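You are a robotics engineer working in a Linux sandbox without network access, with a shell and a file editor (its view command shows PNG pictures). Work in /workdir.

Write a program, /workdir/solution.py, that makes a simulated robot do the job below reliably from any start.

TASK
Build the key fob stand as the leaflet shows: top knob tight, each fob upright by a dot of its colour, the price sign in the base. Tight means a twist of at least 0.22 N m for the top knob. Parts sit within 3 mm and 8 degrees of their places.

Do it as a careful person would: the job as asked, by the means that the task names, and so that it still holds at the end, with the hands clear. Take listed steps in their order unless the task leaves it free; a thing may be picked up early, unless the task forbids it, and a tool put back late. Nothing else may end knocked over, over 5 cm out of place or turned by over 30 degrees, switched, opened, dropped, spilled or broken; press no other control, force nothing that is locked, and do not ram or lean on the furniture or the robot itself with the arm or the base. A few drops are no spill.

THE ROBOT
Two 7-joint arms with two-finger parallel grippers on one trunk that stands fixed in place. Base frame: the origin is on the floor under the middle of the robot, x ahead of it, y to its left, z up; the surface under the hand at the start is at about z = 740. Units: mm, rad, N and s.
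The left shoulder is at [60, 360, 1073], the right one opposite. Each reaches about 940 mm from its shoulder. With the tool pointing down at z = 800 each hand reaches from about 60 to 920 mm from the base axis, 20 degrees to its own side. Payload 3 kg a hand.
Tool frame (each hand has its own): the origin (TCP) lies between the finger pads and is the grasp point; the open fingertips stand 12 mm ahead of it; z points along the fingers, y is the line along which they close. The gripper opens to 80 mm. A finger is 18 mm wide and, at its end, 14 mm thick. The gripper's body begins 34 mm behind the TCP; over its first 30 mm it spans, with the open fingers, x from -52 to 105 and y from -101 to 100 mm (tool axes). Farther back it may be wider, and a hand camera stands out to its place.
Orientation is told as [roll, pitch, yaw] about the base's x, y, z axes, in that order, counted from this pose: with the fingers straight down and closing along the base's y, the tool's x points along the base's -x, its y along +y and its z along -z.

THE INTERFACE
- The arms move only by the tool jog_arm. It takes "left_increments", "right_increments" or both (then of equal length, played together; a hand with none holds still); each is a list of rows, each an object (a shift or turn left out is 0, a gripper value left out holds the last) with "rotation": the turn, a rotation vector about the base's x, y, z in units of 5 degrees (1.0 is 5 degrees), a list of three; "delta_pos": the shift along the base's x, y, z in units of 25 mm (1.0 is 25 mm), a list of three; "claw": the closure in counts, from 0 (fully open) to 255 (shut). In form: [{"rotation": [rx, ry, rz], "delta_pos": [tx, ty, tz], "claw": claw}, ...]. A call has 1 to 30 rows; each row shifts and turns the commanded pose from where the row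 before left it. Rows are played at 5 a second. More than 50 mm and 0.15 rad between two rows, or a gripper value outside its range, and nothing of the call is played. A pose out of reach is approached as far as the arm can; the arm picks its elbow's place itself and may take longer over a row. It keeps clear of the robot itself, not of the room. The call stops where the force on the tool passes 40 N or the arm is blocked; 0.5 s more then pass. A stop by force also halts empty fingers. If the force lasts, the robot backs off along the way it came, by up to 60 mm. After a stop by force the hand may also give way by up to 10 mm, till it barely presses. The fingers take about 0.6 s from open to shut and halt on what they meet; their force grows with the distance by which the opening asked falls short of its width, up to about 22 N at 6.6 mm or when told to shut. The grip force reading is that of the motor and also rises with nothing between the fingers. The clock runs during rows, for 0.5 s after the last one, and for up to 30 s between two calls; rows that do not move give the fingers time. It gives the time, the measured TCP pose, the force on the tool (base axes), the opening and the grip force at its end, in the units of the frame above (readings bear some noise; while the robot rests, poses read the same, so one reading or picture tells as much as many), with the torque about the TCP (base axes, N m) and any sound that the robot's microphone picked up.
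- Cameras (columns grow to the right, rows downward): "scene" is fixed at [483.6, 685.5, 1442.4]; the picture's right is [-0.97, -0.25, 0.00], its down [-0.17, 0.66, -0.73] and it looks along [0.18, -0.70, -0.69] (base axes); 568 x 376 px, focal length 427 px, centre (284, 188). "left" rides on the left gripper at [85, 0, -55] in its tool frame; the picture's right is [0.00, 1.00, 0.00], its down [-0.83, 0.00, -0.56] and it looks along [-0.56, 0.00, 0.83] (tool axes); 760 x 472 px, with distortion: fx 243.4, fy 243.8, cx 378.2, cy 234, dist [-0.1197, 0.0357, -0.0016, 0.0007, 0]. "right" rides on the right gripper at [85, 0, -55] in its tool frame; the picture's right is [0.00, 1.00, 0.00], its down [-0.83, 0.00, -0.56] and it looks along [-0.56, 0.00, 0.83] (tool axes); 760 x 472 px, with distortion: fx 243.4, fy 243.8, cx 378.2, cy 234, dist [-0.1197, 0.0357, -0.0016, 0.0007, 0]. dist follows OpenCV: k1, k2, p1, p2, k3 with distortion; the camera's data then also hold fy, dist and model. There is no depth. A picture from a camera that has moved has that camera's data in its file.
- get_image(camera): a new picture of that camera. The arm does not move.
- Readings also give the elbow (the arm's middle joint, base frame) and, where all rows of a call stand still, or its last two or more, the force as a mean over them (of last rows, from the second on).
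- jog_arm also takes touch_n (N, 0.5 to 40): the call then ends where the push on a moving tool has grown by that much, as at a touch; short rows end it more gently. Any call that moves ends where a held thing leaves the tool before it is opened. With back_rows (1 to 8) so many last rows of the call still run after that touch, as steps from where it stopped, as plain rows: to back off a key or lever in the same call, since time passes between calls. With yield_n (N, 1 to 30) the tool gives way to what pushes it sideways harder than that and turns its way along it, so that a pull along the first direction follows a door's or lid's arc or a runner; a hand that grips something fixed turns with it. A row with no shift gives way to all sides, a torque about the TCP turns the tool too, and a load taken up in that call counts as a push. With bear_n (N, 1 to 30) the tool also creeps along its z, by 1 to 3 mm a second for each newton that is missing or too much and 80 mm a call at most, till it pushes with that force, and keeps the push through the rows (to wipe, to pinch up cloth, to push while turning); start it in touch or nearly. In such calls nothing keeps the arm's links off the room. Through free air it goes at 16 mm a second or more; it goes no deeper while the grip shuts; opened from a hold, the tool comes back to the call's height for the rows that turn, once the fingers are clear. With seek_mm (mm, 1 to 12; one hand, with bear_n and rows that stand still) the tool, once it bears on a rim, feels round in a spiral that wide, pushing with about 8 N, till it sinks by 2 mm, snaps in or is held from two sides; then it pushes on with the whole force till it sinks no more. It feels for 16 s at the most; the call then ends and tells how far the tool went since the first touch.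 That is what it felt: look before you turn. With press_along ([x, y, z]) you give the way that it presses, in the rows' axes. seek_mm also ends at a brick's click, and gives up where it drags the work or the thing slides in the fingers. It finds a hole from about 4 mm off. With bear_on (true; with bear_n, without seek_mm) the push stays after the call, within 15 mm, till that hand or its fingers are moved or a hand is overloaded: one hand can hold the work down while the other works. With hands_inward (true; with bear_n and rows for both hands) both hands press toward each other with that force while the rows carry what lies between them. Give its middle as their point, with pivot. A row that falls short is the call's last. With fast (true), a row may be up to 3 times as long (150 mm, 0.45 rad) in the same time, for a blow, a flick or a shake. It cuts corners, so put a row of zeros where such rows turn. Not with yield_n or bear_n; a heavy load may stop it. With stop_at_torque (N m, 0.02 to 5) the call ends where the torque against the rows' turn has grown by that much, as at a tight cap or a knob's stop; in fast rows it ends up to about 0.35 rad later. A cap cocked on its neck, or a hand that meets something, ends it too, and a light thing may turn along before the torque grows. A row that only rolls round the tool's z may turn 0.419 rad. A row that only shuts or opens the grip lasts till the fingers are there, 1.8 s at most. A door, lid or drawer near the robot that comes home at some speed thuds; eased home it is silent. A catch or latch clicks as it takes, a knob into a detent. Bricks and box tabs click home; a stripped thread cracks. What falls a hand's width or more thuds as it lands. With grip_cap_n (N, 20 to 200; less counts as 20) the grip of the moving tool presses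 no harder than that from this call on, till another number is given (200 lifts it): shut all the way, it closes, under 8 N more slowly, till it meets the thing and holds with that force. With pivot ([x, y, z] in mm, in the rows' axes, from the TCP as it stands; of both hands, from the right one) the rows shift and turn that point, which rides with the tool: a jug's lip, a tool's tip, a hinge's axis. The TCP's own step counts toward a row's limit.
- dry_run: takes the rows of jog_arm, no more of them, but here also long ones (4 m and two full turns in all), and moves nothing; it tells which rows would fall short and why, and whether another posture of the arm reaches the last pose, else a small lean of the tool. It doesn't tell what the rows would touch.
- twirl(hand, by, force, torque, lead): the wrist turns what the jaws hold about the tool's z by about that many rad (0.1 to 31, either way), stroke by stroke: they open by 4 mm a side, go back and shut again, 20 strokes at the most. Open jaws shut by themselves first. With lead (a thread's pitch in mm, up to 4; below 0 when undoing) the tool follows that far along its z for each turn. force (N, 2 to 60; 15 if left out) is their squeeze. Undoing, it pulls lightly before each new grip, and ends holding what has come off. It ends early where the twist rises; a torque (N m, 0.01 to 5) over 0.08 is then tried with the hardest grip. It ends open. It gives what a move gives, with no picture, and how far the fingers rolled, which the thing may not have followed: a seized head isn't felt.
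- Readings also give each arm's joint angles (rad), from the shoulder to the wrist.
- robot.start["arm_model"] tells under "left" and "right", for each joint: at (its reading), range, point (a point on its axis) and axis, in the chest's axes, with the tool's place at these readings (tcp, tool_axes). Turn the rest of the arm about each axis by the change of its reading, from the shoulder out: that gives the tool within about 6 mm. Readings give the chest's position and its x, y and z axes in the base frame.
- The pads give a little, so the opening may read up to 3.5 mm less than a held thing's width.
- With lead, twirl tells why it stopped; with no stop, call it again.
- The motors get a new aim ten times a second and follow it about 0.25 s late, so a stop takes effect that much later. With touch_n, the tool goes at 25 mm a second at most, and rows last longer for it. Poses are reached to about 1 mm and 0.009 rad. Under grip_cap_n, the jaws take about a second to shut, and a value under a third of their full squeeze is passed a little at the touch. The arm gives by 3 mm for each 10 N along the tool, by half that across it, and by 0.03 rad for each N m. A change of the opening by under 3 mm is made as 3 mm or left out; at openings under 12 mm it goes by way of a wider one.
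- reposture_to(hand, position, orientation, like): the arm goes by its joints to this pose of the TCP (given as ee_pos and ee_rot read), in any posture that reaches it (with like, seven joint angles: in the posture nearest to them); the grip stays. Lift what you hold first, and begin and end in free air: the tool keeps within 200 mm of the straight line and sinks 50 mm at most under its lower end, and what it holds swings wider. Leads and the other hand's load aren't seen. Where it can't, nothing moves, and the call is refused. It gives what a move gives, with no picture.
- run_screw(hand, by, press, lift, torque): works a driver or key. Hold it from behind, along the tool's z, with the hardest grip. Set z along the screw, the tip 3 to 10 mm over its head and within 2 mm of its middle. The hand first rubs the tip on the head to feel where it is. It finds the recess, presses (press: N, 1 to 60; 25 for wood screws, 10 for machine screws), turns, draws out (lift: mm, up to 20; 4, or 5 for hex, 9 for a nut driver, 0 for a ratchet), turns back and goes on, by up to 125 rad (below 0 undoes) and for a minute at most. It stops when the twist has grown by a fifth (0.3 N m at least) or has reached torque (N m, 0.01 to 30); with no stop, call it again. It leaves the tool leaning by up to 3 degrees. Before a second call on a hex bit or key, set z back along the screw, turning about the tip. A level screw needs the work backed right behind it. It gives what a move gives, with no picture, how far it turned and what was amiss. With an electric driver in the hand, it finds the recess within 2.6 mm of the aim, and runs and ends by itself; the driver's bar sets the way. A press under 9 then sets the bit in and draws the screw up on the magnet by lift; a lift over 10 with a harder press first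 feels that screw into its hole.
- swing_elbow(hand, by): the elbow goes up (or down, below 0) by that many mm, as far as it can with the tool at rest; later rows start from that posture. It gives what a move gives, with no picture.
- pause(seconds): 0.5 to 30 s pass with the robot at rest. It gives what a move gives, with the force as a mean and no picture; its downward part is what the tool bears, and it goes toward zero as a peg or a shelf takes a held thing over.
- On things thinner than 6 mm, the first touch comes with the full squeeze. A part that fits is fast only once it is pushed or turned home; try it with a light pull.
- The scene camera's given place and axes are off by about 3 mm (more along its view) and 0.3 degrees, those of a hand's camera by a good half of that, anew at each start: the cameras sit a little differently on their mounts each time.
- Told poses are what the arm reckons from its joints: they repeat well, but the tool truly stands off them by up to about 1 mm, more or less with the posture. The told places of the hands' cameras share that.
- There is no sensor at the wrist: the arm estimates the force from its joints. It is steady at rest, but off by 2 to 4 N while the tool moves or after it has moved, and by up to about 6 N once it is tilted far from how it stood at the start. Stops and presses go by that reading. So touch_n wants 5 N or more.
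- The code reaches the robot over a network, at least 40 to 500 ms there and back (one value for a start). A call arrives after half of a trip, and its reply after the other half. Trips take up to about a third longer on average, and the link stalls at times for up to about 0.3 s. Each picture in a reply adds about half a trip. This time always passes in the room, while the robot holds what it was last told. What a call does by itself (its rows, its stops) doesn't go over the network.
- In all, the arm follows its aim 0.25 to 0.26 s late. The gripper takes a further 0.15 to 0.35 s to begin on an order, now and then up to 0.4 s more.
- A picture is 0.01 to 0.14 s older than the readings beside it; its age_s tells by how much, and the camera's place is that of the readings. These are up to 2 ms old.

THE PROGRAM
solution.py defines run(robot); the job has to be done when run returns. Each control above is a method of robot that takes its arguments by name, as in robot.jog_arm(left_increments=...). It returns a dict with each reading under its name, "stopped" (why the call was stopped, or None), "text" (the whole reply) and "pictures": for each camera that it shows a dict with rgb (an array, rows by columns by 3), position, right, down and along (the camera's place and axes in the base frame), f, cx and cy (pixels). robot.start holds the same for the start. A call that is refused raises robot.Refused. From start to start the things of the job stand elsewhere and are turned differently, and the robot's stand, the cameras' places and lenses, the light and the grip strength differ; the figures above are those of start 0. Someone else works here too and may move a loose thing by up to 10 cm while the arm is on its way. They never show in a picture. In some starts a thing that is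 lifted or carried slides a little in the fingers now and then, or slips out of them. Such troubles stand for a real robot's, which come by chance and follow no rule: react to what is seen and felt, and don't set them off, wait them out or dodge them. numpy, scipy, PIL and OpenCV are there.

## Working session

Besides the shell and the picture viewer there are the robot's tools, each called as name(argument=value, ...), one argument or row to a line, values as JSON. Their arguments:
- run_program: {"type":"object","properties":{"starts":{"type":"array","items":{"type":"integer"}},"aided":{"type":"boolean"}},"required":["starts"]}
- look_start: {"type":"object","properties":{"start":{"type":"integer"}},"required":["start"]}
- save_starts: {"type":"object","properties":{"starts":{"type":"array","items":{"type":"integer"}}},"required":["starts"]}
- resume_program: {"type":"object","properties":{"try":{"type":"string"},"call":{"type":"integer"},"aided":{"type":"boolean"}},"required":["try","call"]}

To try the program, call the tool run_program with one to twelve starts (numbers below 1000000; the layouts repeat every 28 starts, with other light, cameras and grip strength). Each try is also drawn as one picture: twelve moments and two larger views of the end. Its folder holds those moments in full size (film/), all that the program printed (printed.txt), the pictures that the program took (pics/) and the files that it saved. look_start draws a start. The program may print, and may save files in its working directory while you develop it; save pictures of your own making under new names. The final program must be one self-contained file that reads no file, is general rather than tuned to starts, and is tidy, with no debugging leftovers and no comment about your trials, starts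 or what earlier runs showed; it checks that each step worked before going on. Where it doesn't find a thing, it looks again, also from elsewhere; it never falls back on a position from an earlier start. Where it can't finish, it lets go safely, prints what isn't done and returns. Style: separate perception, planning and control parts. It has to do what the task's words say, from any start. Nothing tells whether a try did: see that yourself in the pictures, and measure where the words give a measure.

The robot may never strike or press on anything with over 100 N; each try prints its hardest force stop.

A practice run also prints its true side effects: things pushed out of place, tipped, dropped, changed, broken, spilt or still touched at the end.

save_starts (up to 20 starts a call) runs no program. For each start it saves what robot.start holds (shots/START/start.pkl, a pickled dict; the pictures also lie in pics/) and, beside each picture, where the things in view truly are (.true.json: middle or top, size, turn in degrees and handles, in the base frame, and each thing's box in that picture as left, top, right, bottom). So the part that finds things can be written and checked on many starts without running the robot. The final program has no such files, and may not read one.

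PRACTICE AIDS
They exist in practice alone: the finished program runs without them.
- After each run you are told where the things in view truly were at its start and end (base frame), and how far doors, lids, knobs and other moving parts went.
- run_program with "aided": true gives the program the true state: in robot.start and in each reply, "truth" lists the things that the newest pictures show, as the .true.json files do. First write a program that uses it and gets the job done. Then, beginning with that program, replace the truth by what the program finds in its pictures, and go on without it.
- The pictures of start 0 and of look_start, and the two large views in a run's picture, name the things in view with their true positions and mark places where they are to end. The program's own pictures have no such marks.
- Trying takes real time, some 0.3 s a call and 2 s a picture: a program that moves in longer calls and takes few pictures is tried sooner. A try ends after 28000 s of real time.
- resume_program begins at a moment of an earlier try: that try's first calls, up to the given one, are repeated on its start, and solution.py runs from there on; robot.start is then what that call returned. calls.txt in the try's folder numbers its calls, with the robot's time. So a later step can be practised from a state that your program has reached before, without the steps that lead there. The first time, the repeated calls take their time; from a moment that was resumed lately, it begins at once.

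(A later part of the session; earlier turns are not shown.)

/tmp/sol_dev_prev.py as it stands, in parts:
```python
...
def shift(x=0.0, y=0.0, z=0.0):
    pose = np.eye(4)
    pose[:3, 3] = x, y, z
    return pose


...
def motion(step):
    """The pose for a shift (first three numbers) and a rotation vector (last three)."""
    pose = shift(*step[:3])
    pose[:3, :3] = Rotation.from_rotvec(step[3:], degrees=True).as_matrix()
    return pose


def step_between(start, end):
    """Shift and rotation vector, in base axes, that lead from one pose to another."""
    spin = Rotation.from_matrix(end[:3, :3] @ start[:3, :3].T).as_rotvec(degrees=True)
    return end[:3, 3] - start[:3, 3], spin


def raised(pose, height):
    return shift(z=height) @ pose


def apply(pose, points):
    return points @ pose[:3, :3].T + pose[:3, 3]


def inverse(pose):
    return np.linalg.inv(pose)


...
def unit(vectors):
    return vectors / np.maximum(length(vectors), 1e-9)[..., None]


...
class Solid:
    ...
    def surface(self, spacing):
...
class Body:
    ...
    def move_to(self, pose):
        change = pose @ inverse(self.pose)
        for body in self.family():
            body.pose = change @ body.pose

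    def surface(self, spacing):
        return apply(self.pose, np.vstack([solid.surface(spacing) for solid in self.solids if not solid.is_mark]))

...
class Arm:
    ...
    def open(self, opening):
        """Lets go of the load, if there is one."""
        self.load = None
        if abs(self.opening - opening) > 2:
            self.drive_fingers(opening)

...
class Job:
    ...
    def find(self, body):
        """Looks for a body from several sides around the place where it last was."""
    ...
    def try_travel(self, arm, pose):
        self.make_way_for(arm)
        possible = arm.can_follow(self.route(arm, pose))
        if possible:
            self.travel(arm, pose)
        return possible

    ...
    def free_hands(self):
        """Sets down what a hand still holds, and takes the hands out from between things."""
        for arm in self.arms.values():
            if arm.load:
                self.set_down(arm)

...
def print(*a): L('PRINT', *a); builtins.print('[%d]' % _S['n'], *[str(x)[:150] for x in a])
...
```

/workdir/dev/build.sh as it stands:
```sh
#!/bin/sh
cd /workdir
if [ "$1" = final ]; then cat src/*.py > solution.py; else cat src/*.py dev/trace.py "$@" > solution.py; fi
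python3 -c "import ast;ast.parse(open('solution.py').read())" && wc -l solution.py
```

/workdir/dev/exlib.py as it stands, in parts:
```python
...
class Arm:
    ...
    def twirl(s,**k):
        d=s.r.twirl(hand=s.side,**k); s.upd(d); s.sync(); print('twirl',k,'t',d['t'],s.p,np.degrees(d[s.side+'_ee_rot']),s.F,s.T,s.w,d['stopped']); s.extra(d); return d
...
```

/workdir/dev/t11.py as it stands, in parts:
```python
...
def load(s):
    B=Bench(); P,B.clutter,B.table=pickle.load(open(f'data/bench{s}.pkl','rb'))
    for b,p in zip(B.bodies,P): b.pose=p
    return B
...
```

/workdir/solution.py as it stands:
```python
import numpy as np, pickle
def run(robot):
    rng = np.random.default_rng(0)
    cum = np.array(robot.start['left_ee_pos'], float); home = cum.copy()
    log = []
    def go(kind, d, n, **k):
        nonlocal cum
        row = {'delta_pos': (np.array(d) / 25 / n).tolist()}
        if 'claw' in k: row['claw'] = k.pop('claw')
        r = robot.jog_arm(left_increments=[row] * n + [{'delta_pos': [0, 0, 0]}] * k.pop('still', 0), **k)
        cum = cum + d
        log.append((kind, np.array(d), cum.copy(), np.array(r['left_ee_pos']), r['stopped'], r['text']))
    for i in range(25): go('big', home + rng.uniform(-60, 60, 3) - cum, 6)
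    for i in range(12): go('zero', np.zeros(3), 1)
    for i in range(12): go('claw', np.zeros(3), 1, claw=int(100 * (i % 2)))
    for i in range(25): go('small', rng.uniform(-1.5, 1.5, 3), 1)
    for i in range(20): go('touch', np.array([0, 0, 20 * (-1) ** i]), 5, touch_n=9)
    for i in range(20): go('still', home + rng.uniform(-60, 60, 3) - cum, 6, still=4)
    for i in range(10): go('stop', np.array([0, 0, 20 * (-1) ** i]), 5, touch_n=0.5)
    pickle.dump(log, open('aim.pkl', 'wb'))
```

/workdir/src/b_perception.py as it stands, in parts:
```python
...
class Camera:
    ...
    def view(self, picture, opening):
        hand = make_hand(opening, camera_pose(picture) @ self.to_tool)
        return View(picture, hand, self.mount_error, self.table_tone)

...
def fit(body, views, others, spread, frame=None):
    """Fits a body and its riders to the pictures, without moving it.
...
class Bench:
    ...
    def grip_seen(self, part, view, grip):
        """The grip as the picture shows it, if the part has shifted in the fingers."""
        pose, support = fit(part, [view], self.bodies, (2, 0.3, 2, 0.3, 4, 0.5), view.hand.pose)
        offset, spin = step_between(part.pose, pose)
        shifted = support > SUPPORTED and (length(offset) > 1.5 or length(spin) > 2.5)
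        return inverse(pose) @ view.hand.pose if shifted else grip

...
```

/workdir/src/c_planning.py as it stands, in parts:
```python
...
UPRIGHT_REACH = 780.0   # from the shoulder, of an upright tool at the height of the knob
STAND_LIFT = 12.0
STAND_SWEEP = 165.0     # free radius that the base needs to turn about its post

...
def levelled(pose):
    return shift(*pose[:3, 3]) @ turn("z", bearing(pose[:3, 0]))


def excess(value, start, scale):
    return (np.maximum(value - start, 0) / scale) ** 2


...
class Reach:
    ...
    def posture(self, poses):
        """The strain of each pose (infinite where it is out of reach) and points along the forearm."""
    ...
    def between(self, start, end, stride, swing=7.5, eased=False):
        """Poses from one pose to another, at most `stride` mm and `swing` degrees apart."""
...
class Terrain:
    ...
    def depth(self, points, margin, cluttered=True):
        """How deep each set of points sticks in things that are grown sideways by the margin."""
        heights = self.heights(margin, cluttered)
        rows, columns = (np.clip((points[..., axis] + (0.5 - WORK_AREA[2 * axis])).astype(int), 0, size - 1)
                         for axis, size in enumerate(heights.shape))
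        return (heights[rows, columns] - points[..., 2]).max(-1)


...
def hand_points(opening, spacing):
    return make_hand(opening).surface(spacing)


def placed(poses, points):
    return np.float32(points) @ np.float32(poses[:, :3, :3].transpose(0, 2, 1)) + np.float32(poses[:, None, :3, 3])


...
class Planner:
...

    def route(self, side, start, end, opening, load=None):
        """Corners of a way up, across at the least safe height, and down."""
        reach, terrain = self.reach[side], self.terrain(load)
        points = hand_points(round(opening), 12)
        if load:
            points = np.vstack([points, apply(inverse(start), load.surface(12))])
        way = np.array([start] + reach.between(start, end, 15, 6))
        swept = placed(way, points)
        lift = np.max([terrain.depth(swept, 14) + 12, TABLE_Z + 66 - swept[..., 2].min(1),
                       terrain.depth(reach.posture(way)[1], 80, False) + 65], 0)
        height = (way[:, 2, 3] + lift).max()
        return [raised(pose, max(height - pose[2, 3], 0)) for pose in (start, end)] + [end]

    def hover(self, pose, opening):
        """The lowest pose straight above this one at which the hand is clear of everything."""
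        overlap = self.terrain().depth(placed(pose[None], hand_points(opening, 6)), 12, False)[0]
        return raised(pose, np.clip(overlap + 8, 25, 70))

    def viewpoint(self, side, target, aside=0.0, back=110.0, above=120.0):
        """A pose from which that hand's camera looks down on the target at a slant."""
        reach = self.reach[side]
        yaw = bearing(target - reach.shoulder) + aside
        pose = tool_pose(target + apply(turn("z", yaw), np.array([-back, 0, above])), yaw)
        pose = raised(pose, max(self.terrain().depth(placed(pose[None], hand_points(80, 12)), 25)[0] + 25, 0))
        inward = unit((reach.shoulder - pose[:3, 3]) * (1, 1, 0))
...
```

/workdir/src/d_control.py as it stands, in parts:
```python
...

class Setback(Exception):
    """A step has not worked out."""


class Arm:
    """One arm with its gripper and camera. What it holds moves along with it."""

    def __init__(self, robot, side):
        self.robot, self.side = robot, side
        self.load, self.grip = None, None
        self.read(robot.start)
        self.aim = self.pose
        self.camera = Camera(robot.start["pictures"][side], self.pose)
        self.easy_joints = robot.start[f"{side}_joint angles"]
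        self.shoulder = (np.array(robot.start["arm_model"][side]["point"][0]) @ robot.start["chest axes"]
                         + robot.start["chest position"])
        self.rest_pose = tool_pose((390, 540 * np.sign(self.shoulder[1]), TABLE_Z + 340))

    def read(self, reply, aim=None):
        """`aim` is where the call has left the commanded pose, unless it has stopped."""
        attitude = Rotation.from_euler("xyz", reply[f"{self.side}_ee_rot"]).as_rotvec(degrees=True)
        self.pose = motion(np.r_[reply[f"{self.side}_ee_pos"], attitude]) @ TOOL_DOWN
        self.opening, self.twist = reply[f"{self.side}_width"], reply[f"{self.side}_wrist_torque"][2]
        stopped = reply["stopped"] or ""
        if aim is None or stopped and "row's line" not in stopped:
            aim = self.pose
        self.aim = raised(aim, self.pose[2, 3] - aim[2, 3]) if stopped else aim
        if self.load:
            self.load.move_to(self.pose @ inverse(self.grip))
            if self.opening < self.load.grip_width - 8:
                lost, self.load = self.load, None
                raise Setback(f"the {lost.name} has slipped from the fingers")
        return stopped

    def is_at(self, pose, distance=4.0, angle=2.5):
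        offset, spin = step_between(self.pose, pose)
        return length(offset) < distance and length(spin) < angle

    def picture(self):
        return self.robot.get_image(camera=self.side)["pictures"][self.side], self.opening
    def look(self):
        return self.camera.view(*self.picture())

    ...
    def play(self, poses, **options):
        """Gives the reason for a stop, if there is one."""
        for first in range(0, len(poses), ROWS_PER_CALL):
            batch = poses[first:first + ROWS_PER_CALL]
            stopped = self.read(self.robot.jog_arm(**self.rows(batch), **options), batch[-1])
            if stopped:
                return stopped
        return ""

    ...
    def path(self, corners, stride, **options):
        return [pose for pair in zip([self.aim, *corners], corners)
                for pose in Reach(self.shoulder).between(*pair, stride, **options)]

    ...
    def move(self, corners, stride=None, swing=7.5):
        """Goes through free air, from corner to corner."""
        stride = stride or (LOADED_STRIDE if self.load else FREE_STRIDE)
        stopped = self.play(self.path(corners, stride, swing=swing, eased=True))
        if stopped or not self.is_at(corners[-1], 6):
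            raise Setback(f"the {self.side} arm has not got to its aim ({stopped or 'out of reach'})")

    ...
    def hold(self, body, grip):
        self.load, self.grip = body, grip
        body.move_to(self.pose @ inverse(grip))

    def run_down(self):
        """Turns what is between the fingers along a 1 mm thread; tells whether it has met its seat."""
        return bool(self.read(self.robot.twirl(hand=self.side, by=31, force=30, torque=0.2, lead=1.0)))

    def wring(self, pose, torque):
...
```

```bash
cd /workdir && python3 -c "
import pickle,numpy as np
np.set_printoptions(precision=1,suppress=True,linewidth=200)
L=pickle.load(open('runs/016_start43/aim.pkl','rb'))
import itertools
for k,g in itertools.groupby(L,lambda l:l[0]):
    g=list(g); E=np.array([l[3]-l[2] for l in g]); print(k); print(E.T)
print(L[-1][5][:900]); print([l[4] for l in L[-10:]])
"
```

```text
big
[[-0.4 -0.3  0.1  0.2 -1.1 -0.8 -0.3 -0.4  0.2 -0.1  0.2  0.  -0.   0.1 -0.2 -0.3  0.3 -0.3 -0.  -0.4 -0.  -0.3 -0.1 -0.3 -0.4]
 [-0.4  0.2  0.2 -0.1 -0.   0.   0.1  0.1  0.2  0.3  0.9 -0.1  0.7  0.1  0.1  0.5 -0.3  0.3 -0.   0.   0.7  0.8  0.6  0.9  0. ]
 [-0.1 -0.2 -0.5 -0.  -0.6 -0.5 -0.8 -1.1 -1.  -0.5 -0.7 -1.1 -0.7 -1.1 -0.8 -1.3 -0.7 -1.1 -0.8 -0.6 -0.9 -0.8 -0.4 -0.8 -1.2]]
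zero
[[-0.4 -0.4 -0.4 -0.4 -0.4 -0.4 -0.4 -0.4 -0.4 -0.4 -0.4 -0.4]
 [ 0.2  0.1  0.1  0.2  0.2  0.1  0.1  0.2  0.2  0.2  0.2  0.2]
 [-1.2 -1.2 -1.2 -1.2 -1.2 -1.2 -1.2 -1.2 -1.2 -1.2 -1.2 -1.2]]
claw
[[-0.4 -0.4 -0.4 -0.4 -0.4 -0.4 -0.4 -0.4 -0.4 -0.4 -0.4 -0.4]
 [ 0.1  0.1  0.2  0.2  0.1  0.2  0.1  0.2  0.2  0.1  0.1  0.2]
 [-1.2 -1.2 -1.2 -1.2 -1.2 -1.2 -1.2 -1.2 -1.2 -1.2 -1.2 -1.2]]
small
[[-0.  -0.3 -0.2 -0.  -0.3 -0.6 -0.3 -0.1 -0.1 -0.5 -0.5 -0.3 -0.3 -0.1  0.1 -0.3 -0.2 -0.3  0.3 -0.7 -0.6 -0.4  0.3  0.  -0.3]
 [-0.1  0.6  0.2  0.9 -0.   0.4  0.5  0.6  0.4  0.1  0.4  0.4  0.5 -0.4 -0.3  0.4  0.3  0.4  0.1 -0.   0.6  0.2  0.7  0.6  0.2]
 [-1.2 -0.9 -0.8 -0.3 -1.3 -0.6 -1.  -1.  -0.8 -0.9 -1.2 -1.  -1.3 -0.9 -0.5 -0.7 -0.8 -1.1 -1.2 -0.6 -1.1 -0.8 -1.  -0.6 -0.5]]
touch
[[-0.5 -0.4 -0.5 -0.4 -0.5 -0.4 -0.6  0.  -0.1  0.  -0.5 -0.6 -0.5 -0.2 -0.3 -0.3  0.4 -0.1 -0.1  0.1]
 [ 0.3  0.5  0.6  0.7  0.7  0.8  0.5  0.5  0.6  0.8  0.6  0.3  0.7  0.5  0.6  0.8  0.1  0.7  0.6  0.7]
 [-0.9 -1.1 -0.9 -0.9 -1.  -1.  -0.7 -0.9 -0.9 -0.4 -1.  -0.8 -0.8 -1.1 -1.1 -0.8 -0.8 -0.3 -0.8 -0.5]]
still
[[-0.3 -0.   0.   0.3 -0.7 -0.6 -0.2 -0.1  0.1 -0.3  0.1 -0.3 -0.2 -0.3  0.2  0.5 -0.1 -0.   0.3  0.1]
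 [ 0.3  0.4  0.7  0.2  0.5  1.1  1.   0.7  0.1  0.7  0.8 -0.1  0.4  0.2  0.2  0.2  0.   0.3  0.1  1. ]
 [-0.5 -0.3 -1.  -0.5 -0.9 -1.2 -1.5 -1.1 -0.7 -1.4 -1.  -1.4 -1.2 -0.9 -1.4 -1.1 -1.7 -1.7 -1.9 -2.1]]
stop
[[  0.2   0.2   0.3   0.1   0.    0.    0.3   0.1  -0.1   0. ]
 [  1.    1.    1.    1.1   0.9   0.9   1.1   1.1   1.    1. ]
 [-19.5   0.2 -18.8  -0.3 -18.7   0.3 -18.6   0.2 -17.4  -0.4]]
t: 210.2
left_ee_pos: [469.2, 236.9, 1041.7]
left_ee_rot: [0.0, 0.0, 0.0]
left_contact_force: [0.4, 0.6, -0.7]
left_wrist_torque: [-0.03, 0.04, 0.16]
left_width: 49.0
left_grasp_force: 0.0
left_joint angles: [0.141, -0.332, 0.145, 2.503, 0.058, 0.969, 0.248]
left_elbow: [32.9, 352.1, 1398.1]
right_ee_pos: [545.0, -148.2, 1038.6]
right_ee_rot: [0.0, 0.0, 0.0]
right_contact_force: [1.0, -0.8, 0.5]
right_wrist_torque: [0.17, 0.02, -0.09]
right_width: 80.1
right_grasp_force: 0.1
right_joint angles: [0.293, -0.021, 0.119, 2.18, 0.002, 0.981, 0.41]
right_elbow: [129.1, -328.8, 1391.0]
left joints allow a turn about the tool's z of: [4.712, -1.92]
chest position: [0.0, 0.1, 1072.9]
chest axes: [[1.0, 0.0, 0.0], [0.0, 1.0, 0.0], [0.0, 0.0, 1.0]]
stopped in row 2 (left hand): the force on the tool changed by as much as was asked; the commanded pose now lies on the row's line, as far along as the 
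["stopped in row 2 (left hand): the force on the tool changed by as much as was asked; the commanded pose now lies on the row's line, as far along as the tool got", "stopped in row 2 (left hand): the force on the tool changed by as much as was asked; the commanded pose now lies on the row's line, as far along as the tool got", "stopped in row 2 (left hand): the force on the tool changed by as much as was asked; the commanded pose now lies on the row's line, as far along as the tool got", "stopped in row 2 (left hand): the force on the tool changed by as much as was asked; the commanded pose now lies on the row's line, as far along as the tool got", "stopped in row 2 (left hand): the force on the tool changed by as much as was asked; the commanded pose now lies on the row's line, as far along as the tool got", "stopped in row 2 (left hand): the force on the tool changed by as much as was asked; the commanded pose now lies on the row's line, as far along as the tool got", "stopped in row 2 (left hand): the force on the tool changed by as much as was asked; the commanded pose now lies on the row's line, as far along as the tool got", "stopped in row 2 (left hand): the force on the tool changed by as much as was asked; the commanded pose now lies on the row's line, as far along as the tool got", "stopped in row 3 (left hand): the force on the tool changed by as much as was asked; the commanded pose now lies on the row's line, as far along as the tool got", "stopped in row 2 (left hand): the force on the tool changed by as much as was asked; the commanded pose now lies on the row's line, as far along as the tool got"]
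```

```bash
cd /workdir && for p in "short sleeve" "large tier" "long sleeve" "small tier" "orange sleeve" "knob" "red fob"; do echo "== $p"; grep -H "fit grip_seen $p" runs/01[2-5]*/log.txt | sed -E 's/runs.([0-9]+)_start([0-9]+).*pic ([0-9]+) .* d \[(.*)\] sup ([0-9.]+).*/\2 p\3 \4 s\5/; s/ +/ /g' | awk '{printf "%s %s [%.1f %.1f %.1f] %s; ", $1,$2,$3,$5,$7,$9} END {print ""}'; done; grep -H -B1 "left the tool" runs/01[2-5]*/log.txt | sed -E 's/ q \[[^]]*\]//; s/ +/ /g; s/F \[.*w /w /' | cut -c5-170
```

```text
== short sleeve
28 p10 [-0.9 0.0 -0.4] s0.80; 40 p10 [-0.7 0.4 0.0] s0.84; 41 p10 [-1.0 -0.3 0.1] s0.71; 42 p10 [-0.8 0.6 3.0] s0.67; 43 p10 [-0.2 -0.0 4.1] s0.70; 44 p10 [-0.5 0.8 4.3] s0.73; 45 p10 [0.2 -0.7 -0.2] s0.77; 46 p10 [-0.8 0.5 1.1] s0.65; 47 p10 [-1.4 0.4 -0.2] s0.85; 48 p10 [-1.5 0.1 -0.6] s0.55; 49 p10 [-0.1 -0.1 4.4] s0.54; 50 p10 [-0.1 0.7 4.0] s0.73; 51 p10 [0.0 -0.1 4.7] s0.68; 
== large tier
28 p14 [0.1 -0.6 0.2] s0.79; 40 p14 [-0.1 -0.2 0.0] s0.80; 41 p18 [-0.9 0.2 -0.1] s0.78; 42 p14 [0.0 -0.3 -0.0] s0.81; 43 p14 [0.1 -1.2 0.0] s0.82; 44 p14 [0.6 0.2 0.0] s0.83; 45 p14 [-0.0 3.8 0.1] s0.82; 46 p14 [-0.0 -0.4 0.1] s0.78; 47 p14 [0.2 0.2 0.2] s0.82; 48 p18 [-0.1 0.3 -0.1] s0.80; 49 p16 [-0.0 -0.3 -0.2] s0.79; 50 p14 [0.3 0.1 -0.1] s0.83; 51 p14 [-0.1 -0.9 -0.2] s0.82; 
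== long sleeve
28 p17 [0.1 -0.8 -0.0] s0.83; 40 p17 [-0.3 -0.5 0.0] s0.80; 41 p21 [0.4 -0.4 -0.2] s0.83; 42 p17 [0.3 -0.5 -0.2] s0.80; 43 p17 [-0.3 -0.4 -0.1] s0.71; 43 p19 [-0.2 -1.0 0.1] s0.77; 44 p17 [-0.4 0.3 -0.0] s0.82; 45 p17 [0.7 -0.1 -0.1] s0.84; 46 p17 [0.1 -0.1 -0.0] s0.81; 47 p17 [-0.5 0.1 -0.1] s0.80; 48 p21 [-0.8 0.4 -0.0] s0.81; 49 p19 [-0.4 -0.6 0.3] s0.83; 50 p17 [0.1 -0.0 -0.2] s0.82; 51 p17 [0.2 1.1 0.3] s0.76; 
== small tier
28 p21 [0.3 -0.4 0.2] s0.85; 40 p21 [0.2 0.6 0.1] s0.86; 41 p25 [-0.4 -0.3 0.2] s0.71; 42 p21 [0.0 -1.0 0.1] s0.87; 43 p23 [0.3 -0.1 -0.5] s0.82; 44 p21 [-0.3 -0.3 0.1] s0.81; 45 p21 [-0.1 0.4 0.1] s0.86; 46 p21 [-0.3 -0.0 0.1] s0.74; 47 p29 [-0.1 0.7 -0.5] s0.84; 48 p25 [-0.2 -0.0 0.0] s0.85; 49 p23 [-0.6 -0.2 -0.8] s0.83; 50 p21 [0.1 -0.3 0.2] s0.84; 51 p21 [-0.0 -0.3 0.3] s0.80; 
== orange sleeve
28 p24 [-0.1 -0.1 -0.3] s0.53; 40 p27 [-1.8 1.0 -3.8] s0.63; 41 p28 [-1.9 -0.7 -6.5] s0.53; 42 p24 [0.1 -0.1 -1.3] s0.57; 43 p26 [-1.4 0.3 -5.9] s0.59; 44 p24 [0.0 -0.4 -0.3] s0.58; 45 p24 [-3.0 -0.9 -3.2] s0.61; 46 p26 [-0.6 -0.0 0.1] s0.62; 47 p32 [-1.3 0.6 -4.0] s0.63; 48 p34 [-1.5 -1.7 -8.1] s0.59; 50 p26 [0.3 0.3 0.0] s0.66; 51 p24 [-1.0 -0.6 -5.9] s0.61; 
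== knob
28 p34 [-0.1 -0.6 -0.7] s0.77; 40 p30 [0.3 -0.8 0.8] s0.74; 41 p31 [0.3 0.2 -1.3] s0.71; 42 p27 [0.1 -0.3 0.1] s0.76; 42 p29 [-0.3 0.1 -0.6] s0.77; 42 p31 [-6.2 -2.9 -2.9] s0.13; 43 p29 [-0.0 -0.1 -0.2] s0.80; 44 p27 [-0.2 -0.2 -0.1] s0.82; 44 p29 [0.4 -0.6 -0.0] s0.89; 44 p31 [0.3 -0.2 0.4] s0.83; 45 p27 [0.2 -0.6 -1.2] s0.84; 46 p29 [-0.2 -0.1 -0.7] s0.84; 47 p35 [0.2 -2.1 -0.1] s0.79; 48 p37 [0.0 -0.5 -0.7] s0.78; 50 p29 [0.4 -0.5 0.5] s0.81; 51 p27 [0.1 -1.3 -0.4] s0.82; 
== red fob
28 p39 [-1.1 -0.3 -1.3] s0.88; 28 p42 [-0.2 2.5 0.1] s0.90; 
/012_start28/log.txt- 146 263 jog r 4 [621.6 77.8 761. ] [ -0.2 -0.3 104.9] w 36.0 
/012_start28/log.txt: 147 264 jog r 21 [622.2 77.4 834.8] [ -0.2 -0.3 104.9] w the measured one 

/012_start28/log.txt- 238 592 jog r 6 [ 607.1 -202.7 798.1] [ 0.1 -24.1 166.2] w 27.0 
/012_start28/log.txt: 239 596 jog r 30 [ 618.3 -169.7 906.7] [ 9.2 -11.2 128.6] w the measured one thud 

/014_start28/log.txt-right t 558.6 p [742.5 -58.7 954.8] rot [-0.11 -0.4 32.72] w 33.5 g 38.4 stop None [] 3.2s
/014_start28/log.txt:right t 559.9 p [740.6 -57.7 946.6] rot [-0.11 0.34 28.71] w the measured one [] 2.5s
/014_start28/log.txt: + stopped in row 4 (right hand) the held thing left the tool; the commanded pose is now the measured one

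/015_start40/log.txt- 117 220 jog r 4 [530.2 70.1 782.8] [0.1 0. 0. ] w 31.9 
/015_start40/log.txt: 118 223 jog r 24 [ 558.3 28.8 1003.5] [ 0.1 0. -0.8] w the measured one thud 

/015_start41/log.txt- 50 111 jog l 4 [733.9 424.1 774.9] [ 0.2 0. -122.6] w 33.6 
/015_start41/log.txt: 51 114 jog l 26 [734.1 423.8 984.8] [ 0.2 0. -122.6] w the measured one thud 

/015_start47/log.txt- 90 187 jog r 4 [ 761.6 -455.1 776.6] [ 0.1 30. 101.3] w 33.4 
/015_start47/log.txt: 91 190 jog r 28 [ 761.2 -453.5 998.3] [ 0.1 29.9 101.3] w the measured one thud 

/015_start47/log.txt- 107 221 jog r 4 [ 759.8 -454.1 778.7] [ 0.1 30. 101.2] w 33.4 
/015_start47/log.txt: 108 223 jog r 28 [ 759.2 -454.7 845.6] [ 0. 30. 101.3] w the measured one 

/015_start48/log.txt- 62 109 jog l 4 [810.9 238.2 778. ] [-0.1 0. -2. ] w 33.7 
/015_start48/log.txt: 63 111 jog l 24 [810.9 238.2 885.3] [ 0.3 0. -2. ] w the measured one 

/015_start48/log.txt- 180 298 jog l 4 [724. 175.1 783.5] [ 0.2 -0.2 -119.9] w 32.0 
/015_start48/log.txt: 181 299 jog l 21 [724.6 176. 838.8] [ 0.3 -0.1 -119.9] w the measured one 
```

```bash
cd /workdir && python3 - <<'EOF'
import re
p='src/d_control.py'; s=open(p).read()
s=s.replace('''class Setback(Exception):
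    """A step has not worked out."""
''','''class Setback(Exception):
    """A step has not worked out. `lost` is a thing whose place is no longer known."""

    def __init__(self, reason, lost=None):
        super().__init__(reason)
        self.lost = lost
''')
s=s.replace('''        """`aim` is where the call has left the commanded pose, unless it has stopped."""
''','''        """Takes in the reply to a call whose rows lead to `aim`; gives the reason for a stop, if there is one."""
''')
s=s.replace('''        if aim is None or stopped and "row's line" not in stopped:
            aim = self.pose
        self.aim = raised(aim, self.pose[2, 3] - aim[2, 3]) if stopped else aim
        if self.load:
            self.load.move_to(self.pose @ inverse(self.grip))
            if self.opening < self.load.grip_width - 8:
                lost, self.load = self.load, None
                raise Setback(f"the {lost.name} has slipped from the fingers")
        return stopped
''','''        if aim is None or stopped and "row's line" not in stopped:
            aim = self.pose
        elif stopped:
            along = unit(aim[:3, 3] - self.aim[:3, 3])
            aim = shift(*along * (along @ (self.pose[:3, 3] - aim[:3, 3]))) @ aim
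        # Rows count from the commanded pose, which is not told. The measured pose scatters around it.
        offset, spin = step_between(np.eye(4), inverse(aim) @ self.pose)
        self.aim = aim @ motion(np.r_[offset, spin] * (0.3 if self.is_at(aim, 1.5, 0.7) else 1))
        if self.load:
            self.load.move_to(self.pose @ inverse(self.grip))
            if self.opening < self.load_width - 4:
                lost, self.load = self.load, None
                raise Setback(f"the {lost.name} has slipped from the fingers", lost)
        return stopped
''')
s=s.replace("self.load, self.grip = None, None","self.load, self.grip, self.load_width = None, None, 0.0")
s=s.replace('''        """Gives the reason for a stop, if there is one."""
        for first''','''        for first''')
s=s.replace('''        if stopped or not self.is_at(corners[-1], 6):
''','''        if not stopped and not self.is_at(corners[-1], 1.5, 0.7):
            stopped = self.play(self.path(corners[-1:], stride, swing=swing, eased=True))
        if stopped or not self.is_at(corners[-1], 6):
''')
s=s.replace('''        self.load, self.grip = body, grip
''','''        self.load, self.grip, self.load_width = body, grip, self.opening
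''')
s=s.replace('''        return bool(self.read(self.robot.twirl(hand=self.side, by=31, force=30, torque=0.2, lead=1.0)))
''','''        stopped = self.read(self.robot.twirl(hand=self.side, by=31, force=30, torque=0.2, lead=1.0))
        if "nothing" in stopped:
            raise Setback("there is nothing between the fingers to turn")
        return bool(stopped)
''')
open(p,'w').write(s)

p='src/b_perception.py'; s=open(p).read()
s=s.replace('''        pose, support = fit(part, [view], self.bodies, (2, 0.3, 2, 0.3, 4, 0.5), view.hand.pose)
        offset, spin = step_between(part.pose, pose)
''','''        frame = levelled(view.hand.pose)
        pose, support = fit(part, [view], self.bodies, (0.3, 0.3, 3, 0.3, 0.3, 0.3), frame)
        swung, swung_support = fit(part, [view], self.bodies, (2, 0.3, 3, 0.3, 5, 0.5), frame)
        if swung_support > support + 0.15:
            pose, support = swung, swung_support
        offset, spin = step_between(part.pose, pose)
''')
open(p,'w').write(s)

p='src/c_planning.py'; s=open(p).read()
old=s[s.index('    def route(self'):s.index('    def hover(self')]
new='''    def route(self, side, start, end, opening, load=None):
        """Corners of a way up, across at the least safe height, and down.

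        A load stays low, where it cannot fall far, for as long as there is bare table under it.
        """
        reach, terrain = self.reach[side], self.terrain(load)
        way = np.array([start] + reach.between(start, end, 12, 6))
        swept = placed(way, hand_points(round(opening), 12))
        if load:
            carried = placed(way, apply(inverse(start), load.surface(12)))
            swept = np.hstack([swept, carried])
        needed = way[:, 2, 3] + np.maximum(terrain.depth(swept, 14) + (8 if load else 12),
                                           terrain.depth(reach.posture(way)[1], 80, False) + 65)
        corners, first = [], 0
        if load:
            floor = terrain.depth(carried * (1, 1, 0), 30)
            low = (floor <= TABLE_Z) & (needed < start[2, 3] + 30)
            first = max(np.argmin(np.r_[low, False]) - 1, 0)
            corners = [at_least(pose, needed[:first + 1].max()) for pose in (start, way[first])] if first else []
        else:
            needed = np.maximum(needed, way[:, 2, 3] + TABLE_Z + LOOSE_HEIGHT - swept[..., 2].min(1))
        return corners + [at_least(pose, needed[first:].max()) for pose in (way[first], end)] + [end]

'''
s=s.replace(old,new)
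s=s.replace('''STAND_LIFT = 12.0
''','''LOOSE_HEIGHT = 66.0     # an empty hand stays this high, as loose parts may have been moved
STAND_LIFT = 12.0
''')
s=s.replace('''def excess(value''','''def at_least(pose, height):
    return raised(pose, max(height - pose[2, 3], 0))


def excess(value''')
open(p,'w').write(s)
EOF
cat > dev/skip.py <<'EOF'

# dev: photograph and skip what has slipped
def _persist(self, step, *arguments):
    for _ in range(4):
        try:
            return step(*arguments)
        except Setback as setback:
            print(str(setback))
            if 'slipped' in str(setback) and 'base' not in str(setback):
                part = arguments[0]
                part.move_to(shift(*part.pose[:2, 3], TABLE_Z))
                if part in self.bench.stack:
                    self.find(part); continue
                for aside in (0, 60, -60):
                    arm = self.arms['right']; arm.open(80)
                    if self.try_travel(arm, self.planner.viewpoint('right', part.middle, aside, 40, 130)): arm.look()
                return
            self.free_hands()
    raise Setback("tries have failed")
Job.persist = _persist
EOF
dev/build.sh dev/skip.py
```

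```text
1712 solution.py
```

run_program(
  starts=[43,47],
)

```text
start 43: the program ran to its end; ended at 1094 s after 436 calls; force stops 0; side effects: none; picture: runs/017_start43/film.png
truly, at the start (base frame, mm): stand base middle [735.0, 83.0, 847.0], turned 32.0 degrees; short sleeve middle [564.0, 134.0, 750.0], turned -26.0 degrees; long sleeve middle [543.0, 352.0, 767.0], turned 96.0 degrees; orange sleeve middle [808.0, 249.0, 762.0], turned -84.0 degrees; large tier middle [729.0, 429.0, 755.0], turned 160.0 degrees; small tier middle [915.0, -172.0, 755.0], turned 161.0 degrees; red key fob middle [563.0, -74.0, 778.0], turned -90.0 degrees; blue key fob middle [563.0, -136.0, 778.0], turned -90.0 degrees; red key fob middle [603.0, -74.0, 778.0], turned -90.0 degrees; blue key fob middle [603.0, -136.0, 778.0], turned -90.0 degrees; red key fob middle [643.0, -74.0, 778.0], turned -90.0 degrees; blue key fob middle [643.0, -136.0, 778.0], turned -90.0 degrees; red key fob middle [683.0, -74.0, 778.0], turned -90.0 degrees; blue key fob middle [683.0, -136.0, 778.0], turned -90.0 degrees; green key fob middle [564.0, -198.0, 778.0], turned -90.0 degrees; green key fob middle [604.0, -198.0, 778.0], turned -90.0 degrees
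truly, at the end (base frame, mm): stand base middle [621.0, 113.0, 847.0], turned -71.0 degrees; long sleeve middle [649.0, 123.0, 841.0], turned -7.0 degrees; orange sleeve middle [649.0, 123.0, 920.0], turned 174.0 degrees; large tier middle [649.0, 123.0, 799.0], turned 18.0 degrees; small tier middle [649.0, 122.0, 883.0], turned 18.0 degrees; red key fob middle [570.0, -109.0, 757.0], turned 27.0 degrees; blue key fob middle [683.0, 190.0, 822.0], turned 153.0 degrees; red key fob middle [722.0, 148.0, 822.0], turned 108.0 degrees; blue key fob middle [581.0, 157.0, 822.0], turned 63.0 degrees; red key fob middle [626.0, 195.0, 822.0], turned -161.0 degrees; blue key fob middle [616.0, 55.0, 822.0], turned 154.0 degrees; red key fob middle [673.0, 51.0, 822.0], turned -161.0 degrees; blue key fob middle [717.0, 89.0, 822.0], turned 62.0 degrees; green key fob middle [637.0, 160.0, 906.0], turned -162.0 degrees; green key fob middle [612.0, 110.0, 906.0], turned -72.0 degrees; green key fob middle [687.0, 134.0, 906.0], turned 108.0 degrees
[94] the small tier is not where it was
[202] the red fob has slipped from the fingers
[436] Not done: red fob not in place.
calls 436 pics 76 sim 1093.7 real 1084 heard [38, 60, 202]

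start 47: the program ran to its end; ended at 466 s after 230 calls; force stops 0; side effects: none; picture: runs/017_start47/film.png
truly, at the start (base frame, mm): stand base middle [639.0, -68.0, 847.0], turned -106.0 degrees; short sleeve middle [600.0, -184.0, 750.0], turned -147.0 degrees; long sleeve middle [603.0, 133.0, 767.0], turned -50.0 degrees; orange sleeve middle [591.0, 208.0, 762.0], turned 178.0 degrees; large tier middle [798.0, 200.0, 755.0], turned 99.0 degrees; small tier middle [761.0, -454.0, 755.0], turned 56.0 degrees; red key fob middle [500.0, -224.0, 778.0], turned -103.0 degrees; blue key fob middle [487.0, -284.0, 778.0], turned -103.0 degrees; red key fob middle [539.0, -233.0, 778.0], turned -103.0 degrees; blue key fob middle [526.0, -293.0, 778.0], turned -103.0 degrees; red key fob middle [578.0, -242.0, 778.0], turned -103.0 degrees; blue key fob middle [565.0, -302.0, 778.0], turned -103.0 degrees; red key fob middle [617.0, -251.0, 778.0], turned -103.0 degrees; blue key fob middle [604.0, -311.0, 778.0], turned -103.0 degrees; green key fob middle [473.0, -345.0, 778.0], turned -103.0 degrees; green key fob middle [512.0, -354.0, 778.0], turned -103.0 degrees
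truly, at the end (base frame, mm): stand base middle [639.0, -69.0, 847.0], turned -106.0 degrees; long sleeve middle [667.0, -77.0, 841.0], turned -51.0 degrees; orange sleeve middle [648.0, 103.0, 756.0], turned 86.0 degrees; large tier middle [668.0, -77.0, 799.0], turned 74.0 degrees; small tier middle [668.0, -77.0, 883.0], turned 74.0 degrees; red key fob middle [500.0, -224.0, 778.0], turned -103.0 degrees; blue key fob middle [487.0, -284.0, 778.0], turned -103.0 degrees; red key fob middle [539.0, -233.0, 778.0], turned -103.0 degrees; blue key fob middle [526.0, -293.0, 778.0], turned -103.0 degrees; red key fob middle [578.0, -242.0, 778.0], turned -103.0 degrees; blue key fob middle [565.0, -302.0, 778.0], turned -103.0 degrees; red key fob middle [617.0, -251.0, 778.0], turned -103.0 degrees; blue key fob middle [604.0, -311.0, 778.0], turned -103.0 degrees; green key fob middle [473.0, -345.0, 778.0], turned -103.0 degrees; green key fob middle [512.0, -354.0, 778.0], turned -103.0 degrees; green key fob middle [551.0, -363.0, 778.0], turned -103.0 degrees
[31] the short sleeve has slipped from the fingers
[114] the small tier has slipped from the fingers
[148] the orange sleeve has slipped from the fingers
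[180] the orange sleeve is not to be seen
[205] the orange sleeve is not to be seen
[229] the orange sleeve is not to be seen
[229] Stopped, as tries have failed.
[230] Not done: orange sleeve not in place, knob not in place, red fob not in place, red fob not in place, red fob not in place, red fob not in place, blue 
calls 230 pics 53 sim 465.5 real 368 heard [61, 82, 114, 148]
```

View /workdir/runs/017_start43/film.png

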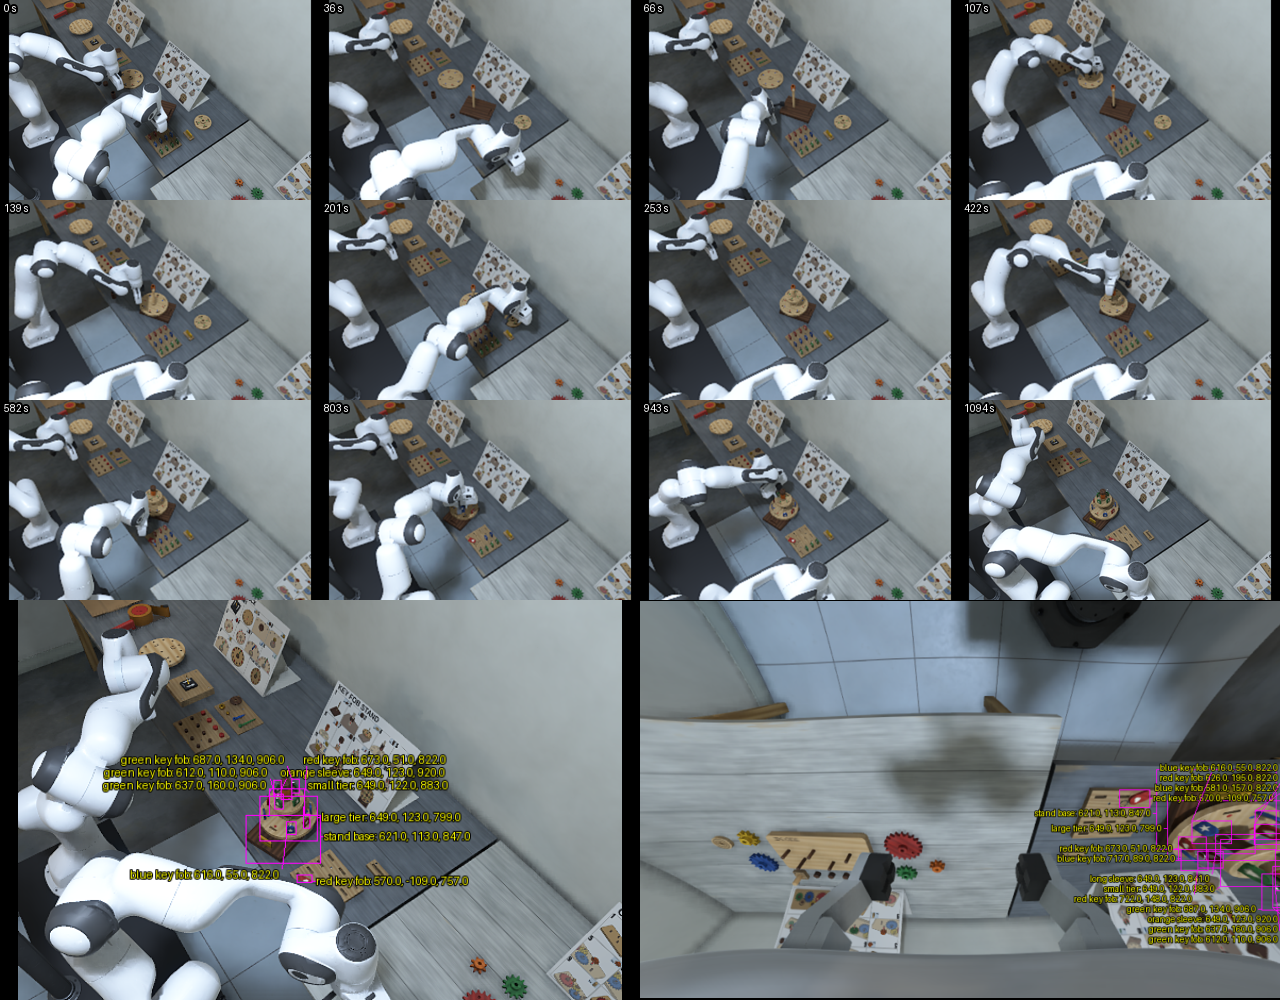

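```bash
cd /workdir && grep -H -B1 "left the tool" runs/017*/log.txt | sed -E 's/ q \[[^]]*\]//; s/ +/ /g; s/F \[.*w /w /' | cut -c5-130; W=130 dev/lg start43 196 436 | grep -v "> insert\|= feel\|= sits\|> slot_in" | sed -E 's/pic [0-9]+ \[[^]]*\]//' | head -90
```

```text
/017_start43/log.txt- 201 560 jog l 6 [564.3 -73.8 798.7] [ -0.1 -27.1 -0.3] w 27.2 
/017_start43/log.txt: 202 562 jog l 29 [566.2 -71. 931.1] [ -0.1 -27. -0.8] w the measured one thud 

/017_start47/log.txt- 30 61 jog r 4 [ 601. -183.5 763.3] [ 0.1 -0.1 59.9] w 31.2 
/017_start47/log.txt: 31 63 jog r 20 [ 599.9 -183.6 842.7] [ 0.1 -0.1 59.9] w the measured one 

/017_start47/log.txt- 113 232 jog r 4 [ 760.5 -454.1 776.7] [ -0.1 15.1 116.5] w 33.1 
/017_start47/log.txt: 114 235 jog r 28 [ 760.4 -453.6 993.5] [ -0.3 15.1 116.4] w the measured one thud 

/017_start47/log.txt- 147 304 jog l 4 [591.5 207.4 782.7] [ 0.2 -15. -120.2] w 31.9 
/017_start47/log.txt: 148 308 jog l 25 [ 628.5 69.7 1000. ] [ -0.1 -14.9 -120.6] w the measured one thud 
197 fit refine rack  d [1.58 1.35 -0.22 0.19 0.22 -0.08] sup 0.79 pres 0.90
197 fit refine red fob  d [0.43 0.05 -0.47 0 0. -0.06] sup 0.79 pres 0.75
202 jog l 29 [566.2 -71. 931.1] [-0.1 -27. -0.8] F [-0.2 -0.9 0.3] Tz 0.23 w 0.0 STOP 9  the held thing left the tool; the command
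202 PRINT the red fob has slipped from the fingers
216 = choose -> T(left red fob c10.1 pick[603.9 -73.8 783.1 0.2 -26.8 -0.1] place[678. 173.4 827.2 0 -27. -58.] drop0)
219 fit refine rack  d [0.05 -0.06 0.3 -0.04 0.01 0.08] sup 0.64 pres 0.80
219 fit refine red fob  d [-0.08 0.29 -0.03 0 0. 0.31] sup 0.77 pres 0.85
225 fit refine base  d [-0.31 0.72 0.15 -0.2 -0.11 0.68] sup 0.80 pres 0.89
225 fit refine large tier  d [-0.03 0.13 0.01 0.03 0. -0.17] sup 0.85 pres 0.98
225 fit grip_seen red fob  d [-0.44 0.08 -1.35 0.04 0.13 0.03] sup 0.84 pres 
225 fit grip_seen red fob  d [-2.45 0.1 -2.47 0.2 0.57 -0.01] sup 0.88 pres 
227 jog l 12 {t6.0} [677. 173.5 829.8] [0.1 -27.4 -57.4] F [-0.7 0.3 0.6] Tz 0.17 w 26.9 STOP 12  touch
229 jog l 2 {t6.0} [676.4 174. 829.8] [0.1 -27.4 -57.4] F [-1.5 -0.1 1.4] Tz 0.35 w 26.9 STOP 2  touch
232 fit sits red fob  d [-0.01 -0.74 -2.31 0.45 -0.03 -0.69] sup 0.89 pres 0.79
233 = choose -> T(left red fob c10.0 pick[643.9 -73.8 783.2 0.2 -26.8 -0.] place[653.8 69.2 826.9 0. -27. 32.5] drop0)
235 fit refine rack  d [-0.24 0.16 -0.1 0.16 -0.12 0.22] sup 0.67 pres 0.91
235 fit refine red fob  d [0.52 0.15 -0.31 0. 0.01 -0.15] sup 0.76 pres 0.73
241 fit refine base  d [0.32 -0.09 0.54 -0.47 0.03 0.15] sup 0.81 pres 1.00
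241 fit refine large tier  d [0.09 0.23 -0.04 0.09 -0.01 0.14] sup 0.82 pres 0.97
241 fit grip_seen red fob  d [-0.68 -0.39 1.09 -0.13 0.24 -0.01] sup 0.89 pres 
241 fit grip_seen red fob  d [-0.92 -0.39 0.97 -0.13 -0.97 -0.02] sup 0.90 pres 
246 fit sits red fob  d [0.56 0.97 -1.89 -0.47 0.5 -0.01] sup 0.86 pres 0.77
246 = choose -> None
246 > turn_stand [[Seat,Seat],[Seat,Seat,Seat,..4],[Seat,Seat,Seat,..4],..4]
246 = stand_turn [649. 121.2] -> 105
246 > shift_stand left [0.1 0.2 219. 0. 0. -136.1] 36 [649. 121.2 740. 0. 0. 17.9]
249 fit refine base  d [-0.71 0.41 -0.37 0.18 0.18 -0.41] sup 0.84 pres 0.82
259 fit refine base  d [0.32 0.34 -0.35 -0.12 0.27 0.24] sup 0.80 pres 0.76
261 = choose -> T(right red fob c10.2 pick[683.3 -73.5 783.2 -0.4 -27.1 -179.6] place[672.8 50.1 826.2 0 -27. 108.1] drop0)
265 fit refine rack  d [-0.5 -0.08 -0.87 -0.23 -0.23 -0.26] sup 0.77 pres 0.90
265 fit refine red fob  d [-0.33 0.18 -0.6 0.01 0 0.1] sup 0.81 pres 0.79
271 fit refine base  d [0.89 0.91 -0.37 -0.24 -0.4 0.32] sup 0.81 pres 0.96
271 fit refine large tier  d [0.16 -0.3 0.06 -0.13 -0.05 -0.1] sup 0.82 pres 0.98
271 fit grip_seen red fob  d [-0.44 -0.07 1.5 -0.11 0.14 -0.01] sup 0.89 pres 
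271 fit grip_seen red fob  d [-0.53 -0.06 1.42 -0.08 -1.35 -0.05] sup 0.89 pres 
276 fit sits red fob  d [-0.15 0.89 -1.89 -0.55 -0.1 -0.16] sup 0.88 pres 0.81
278 = choose -> T(left blue fob c8.5 pick[562.9 -135.7 782. 0.1 -27.1 -0.] place[684. 191.2 826.1 0 -27. -116.7] drop0)
281 fit refine rack  d [1.34 -0.09 0.83 0.32 0.35 0.18] sup 0.82 pres 0.85
281 fit refine blue fob  d [-2.46 -0.06 -0.69 -0.01 -0.01 0.03] sup 0.87 pres 0.75
288 fit refine base  d [-1.09 -0.36 -0.12 0.42 0.11 0.12] sup 0.67 pres 0.97
288 fit refine large tier  d [0.03 0. 0.02 0.02 0. -0.02] sup 0.71 pres 0.96
288 fit grip_seen blue fob  d [-1.49 0.03 2.32 0.05 0.61 0.] sup 0.80 pres 
288 fit grip_seen blue fob  d [-3.33 0.03 2.04 0.17 5.77 -0.09] sup 0.88 pres 
290 jog l 13 {t6.0} [683.9 191.9 828.9] [0.2 -26.4 -116.4] F [-2.2 -0.7 1.8] Tz 0.49 w 27.2 STOP 13  touch
292 jog l 3 {t6.0} [684. 191.8 828.9] [0.2 -26.3 -116.5] F [-1.8 -1.6 1.4] Tz 0.49 w 27.2 STOP 3  touch
298 fit sits blue fob  d [-0.14 -0.91 -1.09 0.41 -0.33 -0.13] sup 0.88 pres 0.79
300 = choose -> T(right blue fob c11.0 pick[604.5 -136.1 783. -0.4 -24.2 -179.6] place[580.9 156.5 826.4 0. -24. -26.6] drop0)
303 fit refine rack  d [-0.11 -0.08 -0.13 -0.21 -0.53 -0.4] sup 0.68 pres 0.90
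303 fit refine blue fob  d [0.65 -0.24 -0.14 0 0. -0.1] sup 0.46 pres 0.31
310 fit refine base  d [-0.26 -0.52 0.04 -0.08 0.37 -0.2] sup 0.81 pres 0.99
310 fit refine large tier  d [0.18 -0.11 -0.03 -0.12 -0.01 -0.17] sup 0.83 pres 0.95
310 fit grip_seen blue fob  d [-1.49 0.17 1.34 0.02 0.59 -0.01] sup 0.82 pres 
310 fit grip_seen blue fob  d [-2.83 0.18 0.96 0.06 2. -0.01] sup 0.88 pres 
315 fit sits blue fob  d [0.74 -0.03 -1.79 0.05 0.39 -0.07] sup 0.91 pres 0.70
316 = choose -> T(right blue fob c11.6 pick[644. -136. 782.9 -0.2 -23.7 179.9] place[614.7 54.2 826.4 0. -24. 63.] drop0)
319 fit refine rack  d [-0.67 0.05 -0.51 0.02 -0.07 0.18] sup 0.77 pres 0.89
319 fit refine blue fob  d [0.73 0.02 -0.01 0 0. -0.01] sup 0.66 pres 0.43
326 fit refine base  d [0.96 0.13 -0.06 -0.4 -0.2 0.1] sup 0.79 pres 0.90
326 fit refine large tier  d [0.27 0.37 -0.13 0.1 -0.12 0.27] sup 0.84 pres 0.96
326 fit grip_seen blue fob  d [-1.08 0.42 0.95 0.15 0.42 -0.02] sup 0.87 pres 
326 fit grip_seen blue fob  d [-1.83 0.43 0.76 0.14 0.86 -0.06] sup 0.90 pres 
328 jog r 12 {t6.0} [615.9 54.7 838.8] [0. -24.3 63.2] F [3.2 -0.2 0.2] Tz 0.40 w 27.2 STOP 11  touch
330 jog r 5 {t6.0} [616.3 54.4 838.6] [0. -24.3 63.2] F [2.1 1.1 -1.6] Tz 0.08 w 27.2 STOP 3  touch
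336 fit sits blue fob  d [0.52 0.41 -1.29 -0.15 0.54 0.31] sup 0.88 pres 0.79
339 = choose -> T(left blue fob c14.4 pick[683.3 -135.9 782.7 0.2 -22.4 -0.1] place[718.1 88.9 826.1 0. -22. 153.4] drop0)
341 fit refine rack  d [-0.71 -0.14 0.33 0.19 0.27 0.59] sup 0.78 pres 0.96
341 fit refine blue fob  d [0.4 0.12 -0.48 0 0. 0.08] sup 0.76 pres 0.74
348 fit refine base  d [-0.87 0.61 0.91 0.25 -0.25 -0.05] sup 0.74 pres 0.82
348 fit refine large tier  d [-0.11 -0.05 -0.05 -0.04 0.03 -0.13] sup 0.76 pres 0.98
348 fit grip_seen blue fob  d [-0.38 0.29 1.64 0.42 0.14 0.01] sup 0.86 pres 
348 fit grip_seen blue fob  d [-0.59 0.29 1.55 0.42 -0.31 0.01] sup 0.87 pres 
350 jog l 12 {t6.0} [716.4 89.6 836.5] [0.5 -22. 153.] F [-1.5 -0.1 2.1] Tz 0.36 w 27.2 STOP 10  touch
355 fit sits blue fob  d [-0.32 0.75 -1.92 -0.03 -0.43 0.04] sup 0.90 pres 0.77
356 = choose -> T(left green fob c2.2 pick[563.4 -198.7 782.1 0.4 -24.1 0.4] place[635.9 161.6 911.6 0 -24. -71.6] drop0)
359 fit refine rack  d [0.6 -0.06 0.33 -0.27 0.34 -0.5] sup 0.87 pres 0.87
359 fit refine green fob  d [0.34 0.1 -0.4 0.01 0. -0.09] sup 0.75 pres 0.89
366 fit refine base  d [0.17 0.38 -0.27 0.4 0.17 -0.03] sup 0.76 pres 0.72
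366 fit refine small tier  d [0.02 -0.56 -0.07 -0.2 -0.02 -0.73] sup 0.84 pres 0.95
366 fit grip_seen green fob  d [-0.16 -0.41 1.01 -0.28 0.04 0.] sup 0.87 pres 
366 fit grip_seen green fob  d [0.07 -0.42 0.97 -0.28 -2.68 -0.05] sup 0.87 pres 
368 jog l 12 {t6.0} [637.6 161.1 921.7] [-0.1 -24.3 -72.4] F [-2.7 -1. 0.8] Tz 0.36 w 27.2 STOP 10  touch
373 fit sits green fob  d [0.45 -1.54 -1.75 0.81 0.23 -0.94] sup 0.84 pres 0.86
374 = choose -> T(left green fob c2.4 pick[603.7 -198. 782.9 0.1 -21.7 -0.] place[611. 110.4 910.6 0. -22. 17.7] drop0)
376 fit refine rack  d [-0.2 0.1 -0.18 0.03 -0.03 -0.01] sup 0.86 pres 0.87
376 fit refine green fob  d [0.57 0.03 -0.56 -0.01 0. 0.46] sup 0.73 pres 0.87
382 fit refine base  d [-0.67 -0.85 -0.16 -0.16 0.52 0.09] sup 0.77 pres 0.93
382 fit refine small tier  d [0.53 -0.07 -0.28 -0.17 -0.1 0.07] sup 0.82 pres 0.97
382 fit grip_seen green fob  d [0.07 0.49 0.72 0.07 -0.02 -0.02] sup 0.89 pres 
382 fit grip_seen green fob  d [0.09 0.49 0.72 0.07 0.04 -0.06] sup 0.88 pres 
387 fit sits green fob  d [0.26 0.61 -0.55 0.21 0.37 -0.39] sup 0.86 pres 0.91
```

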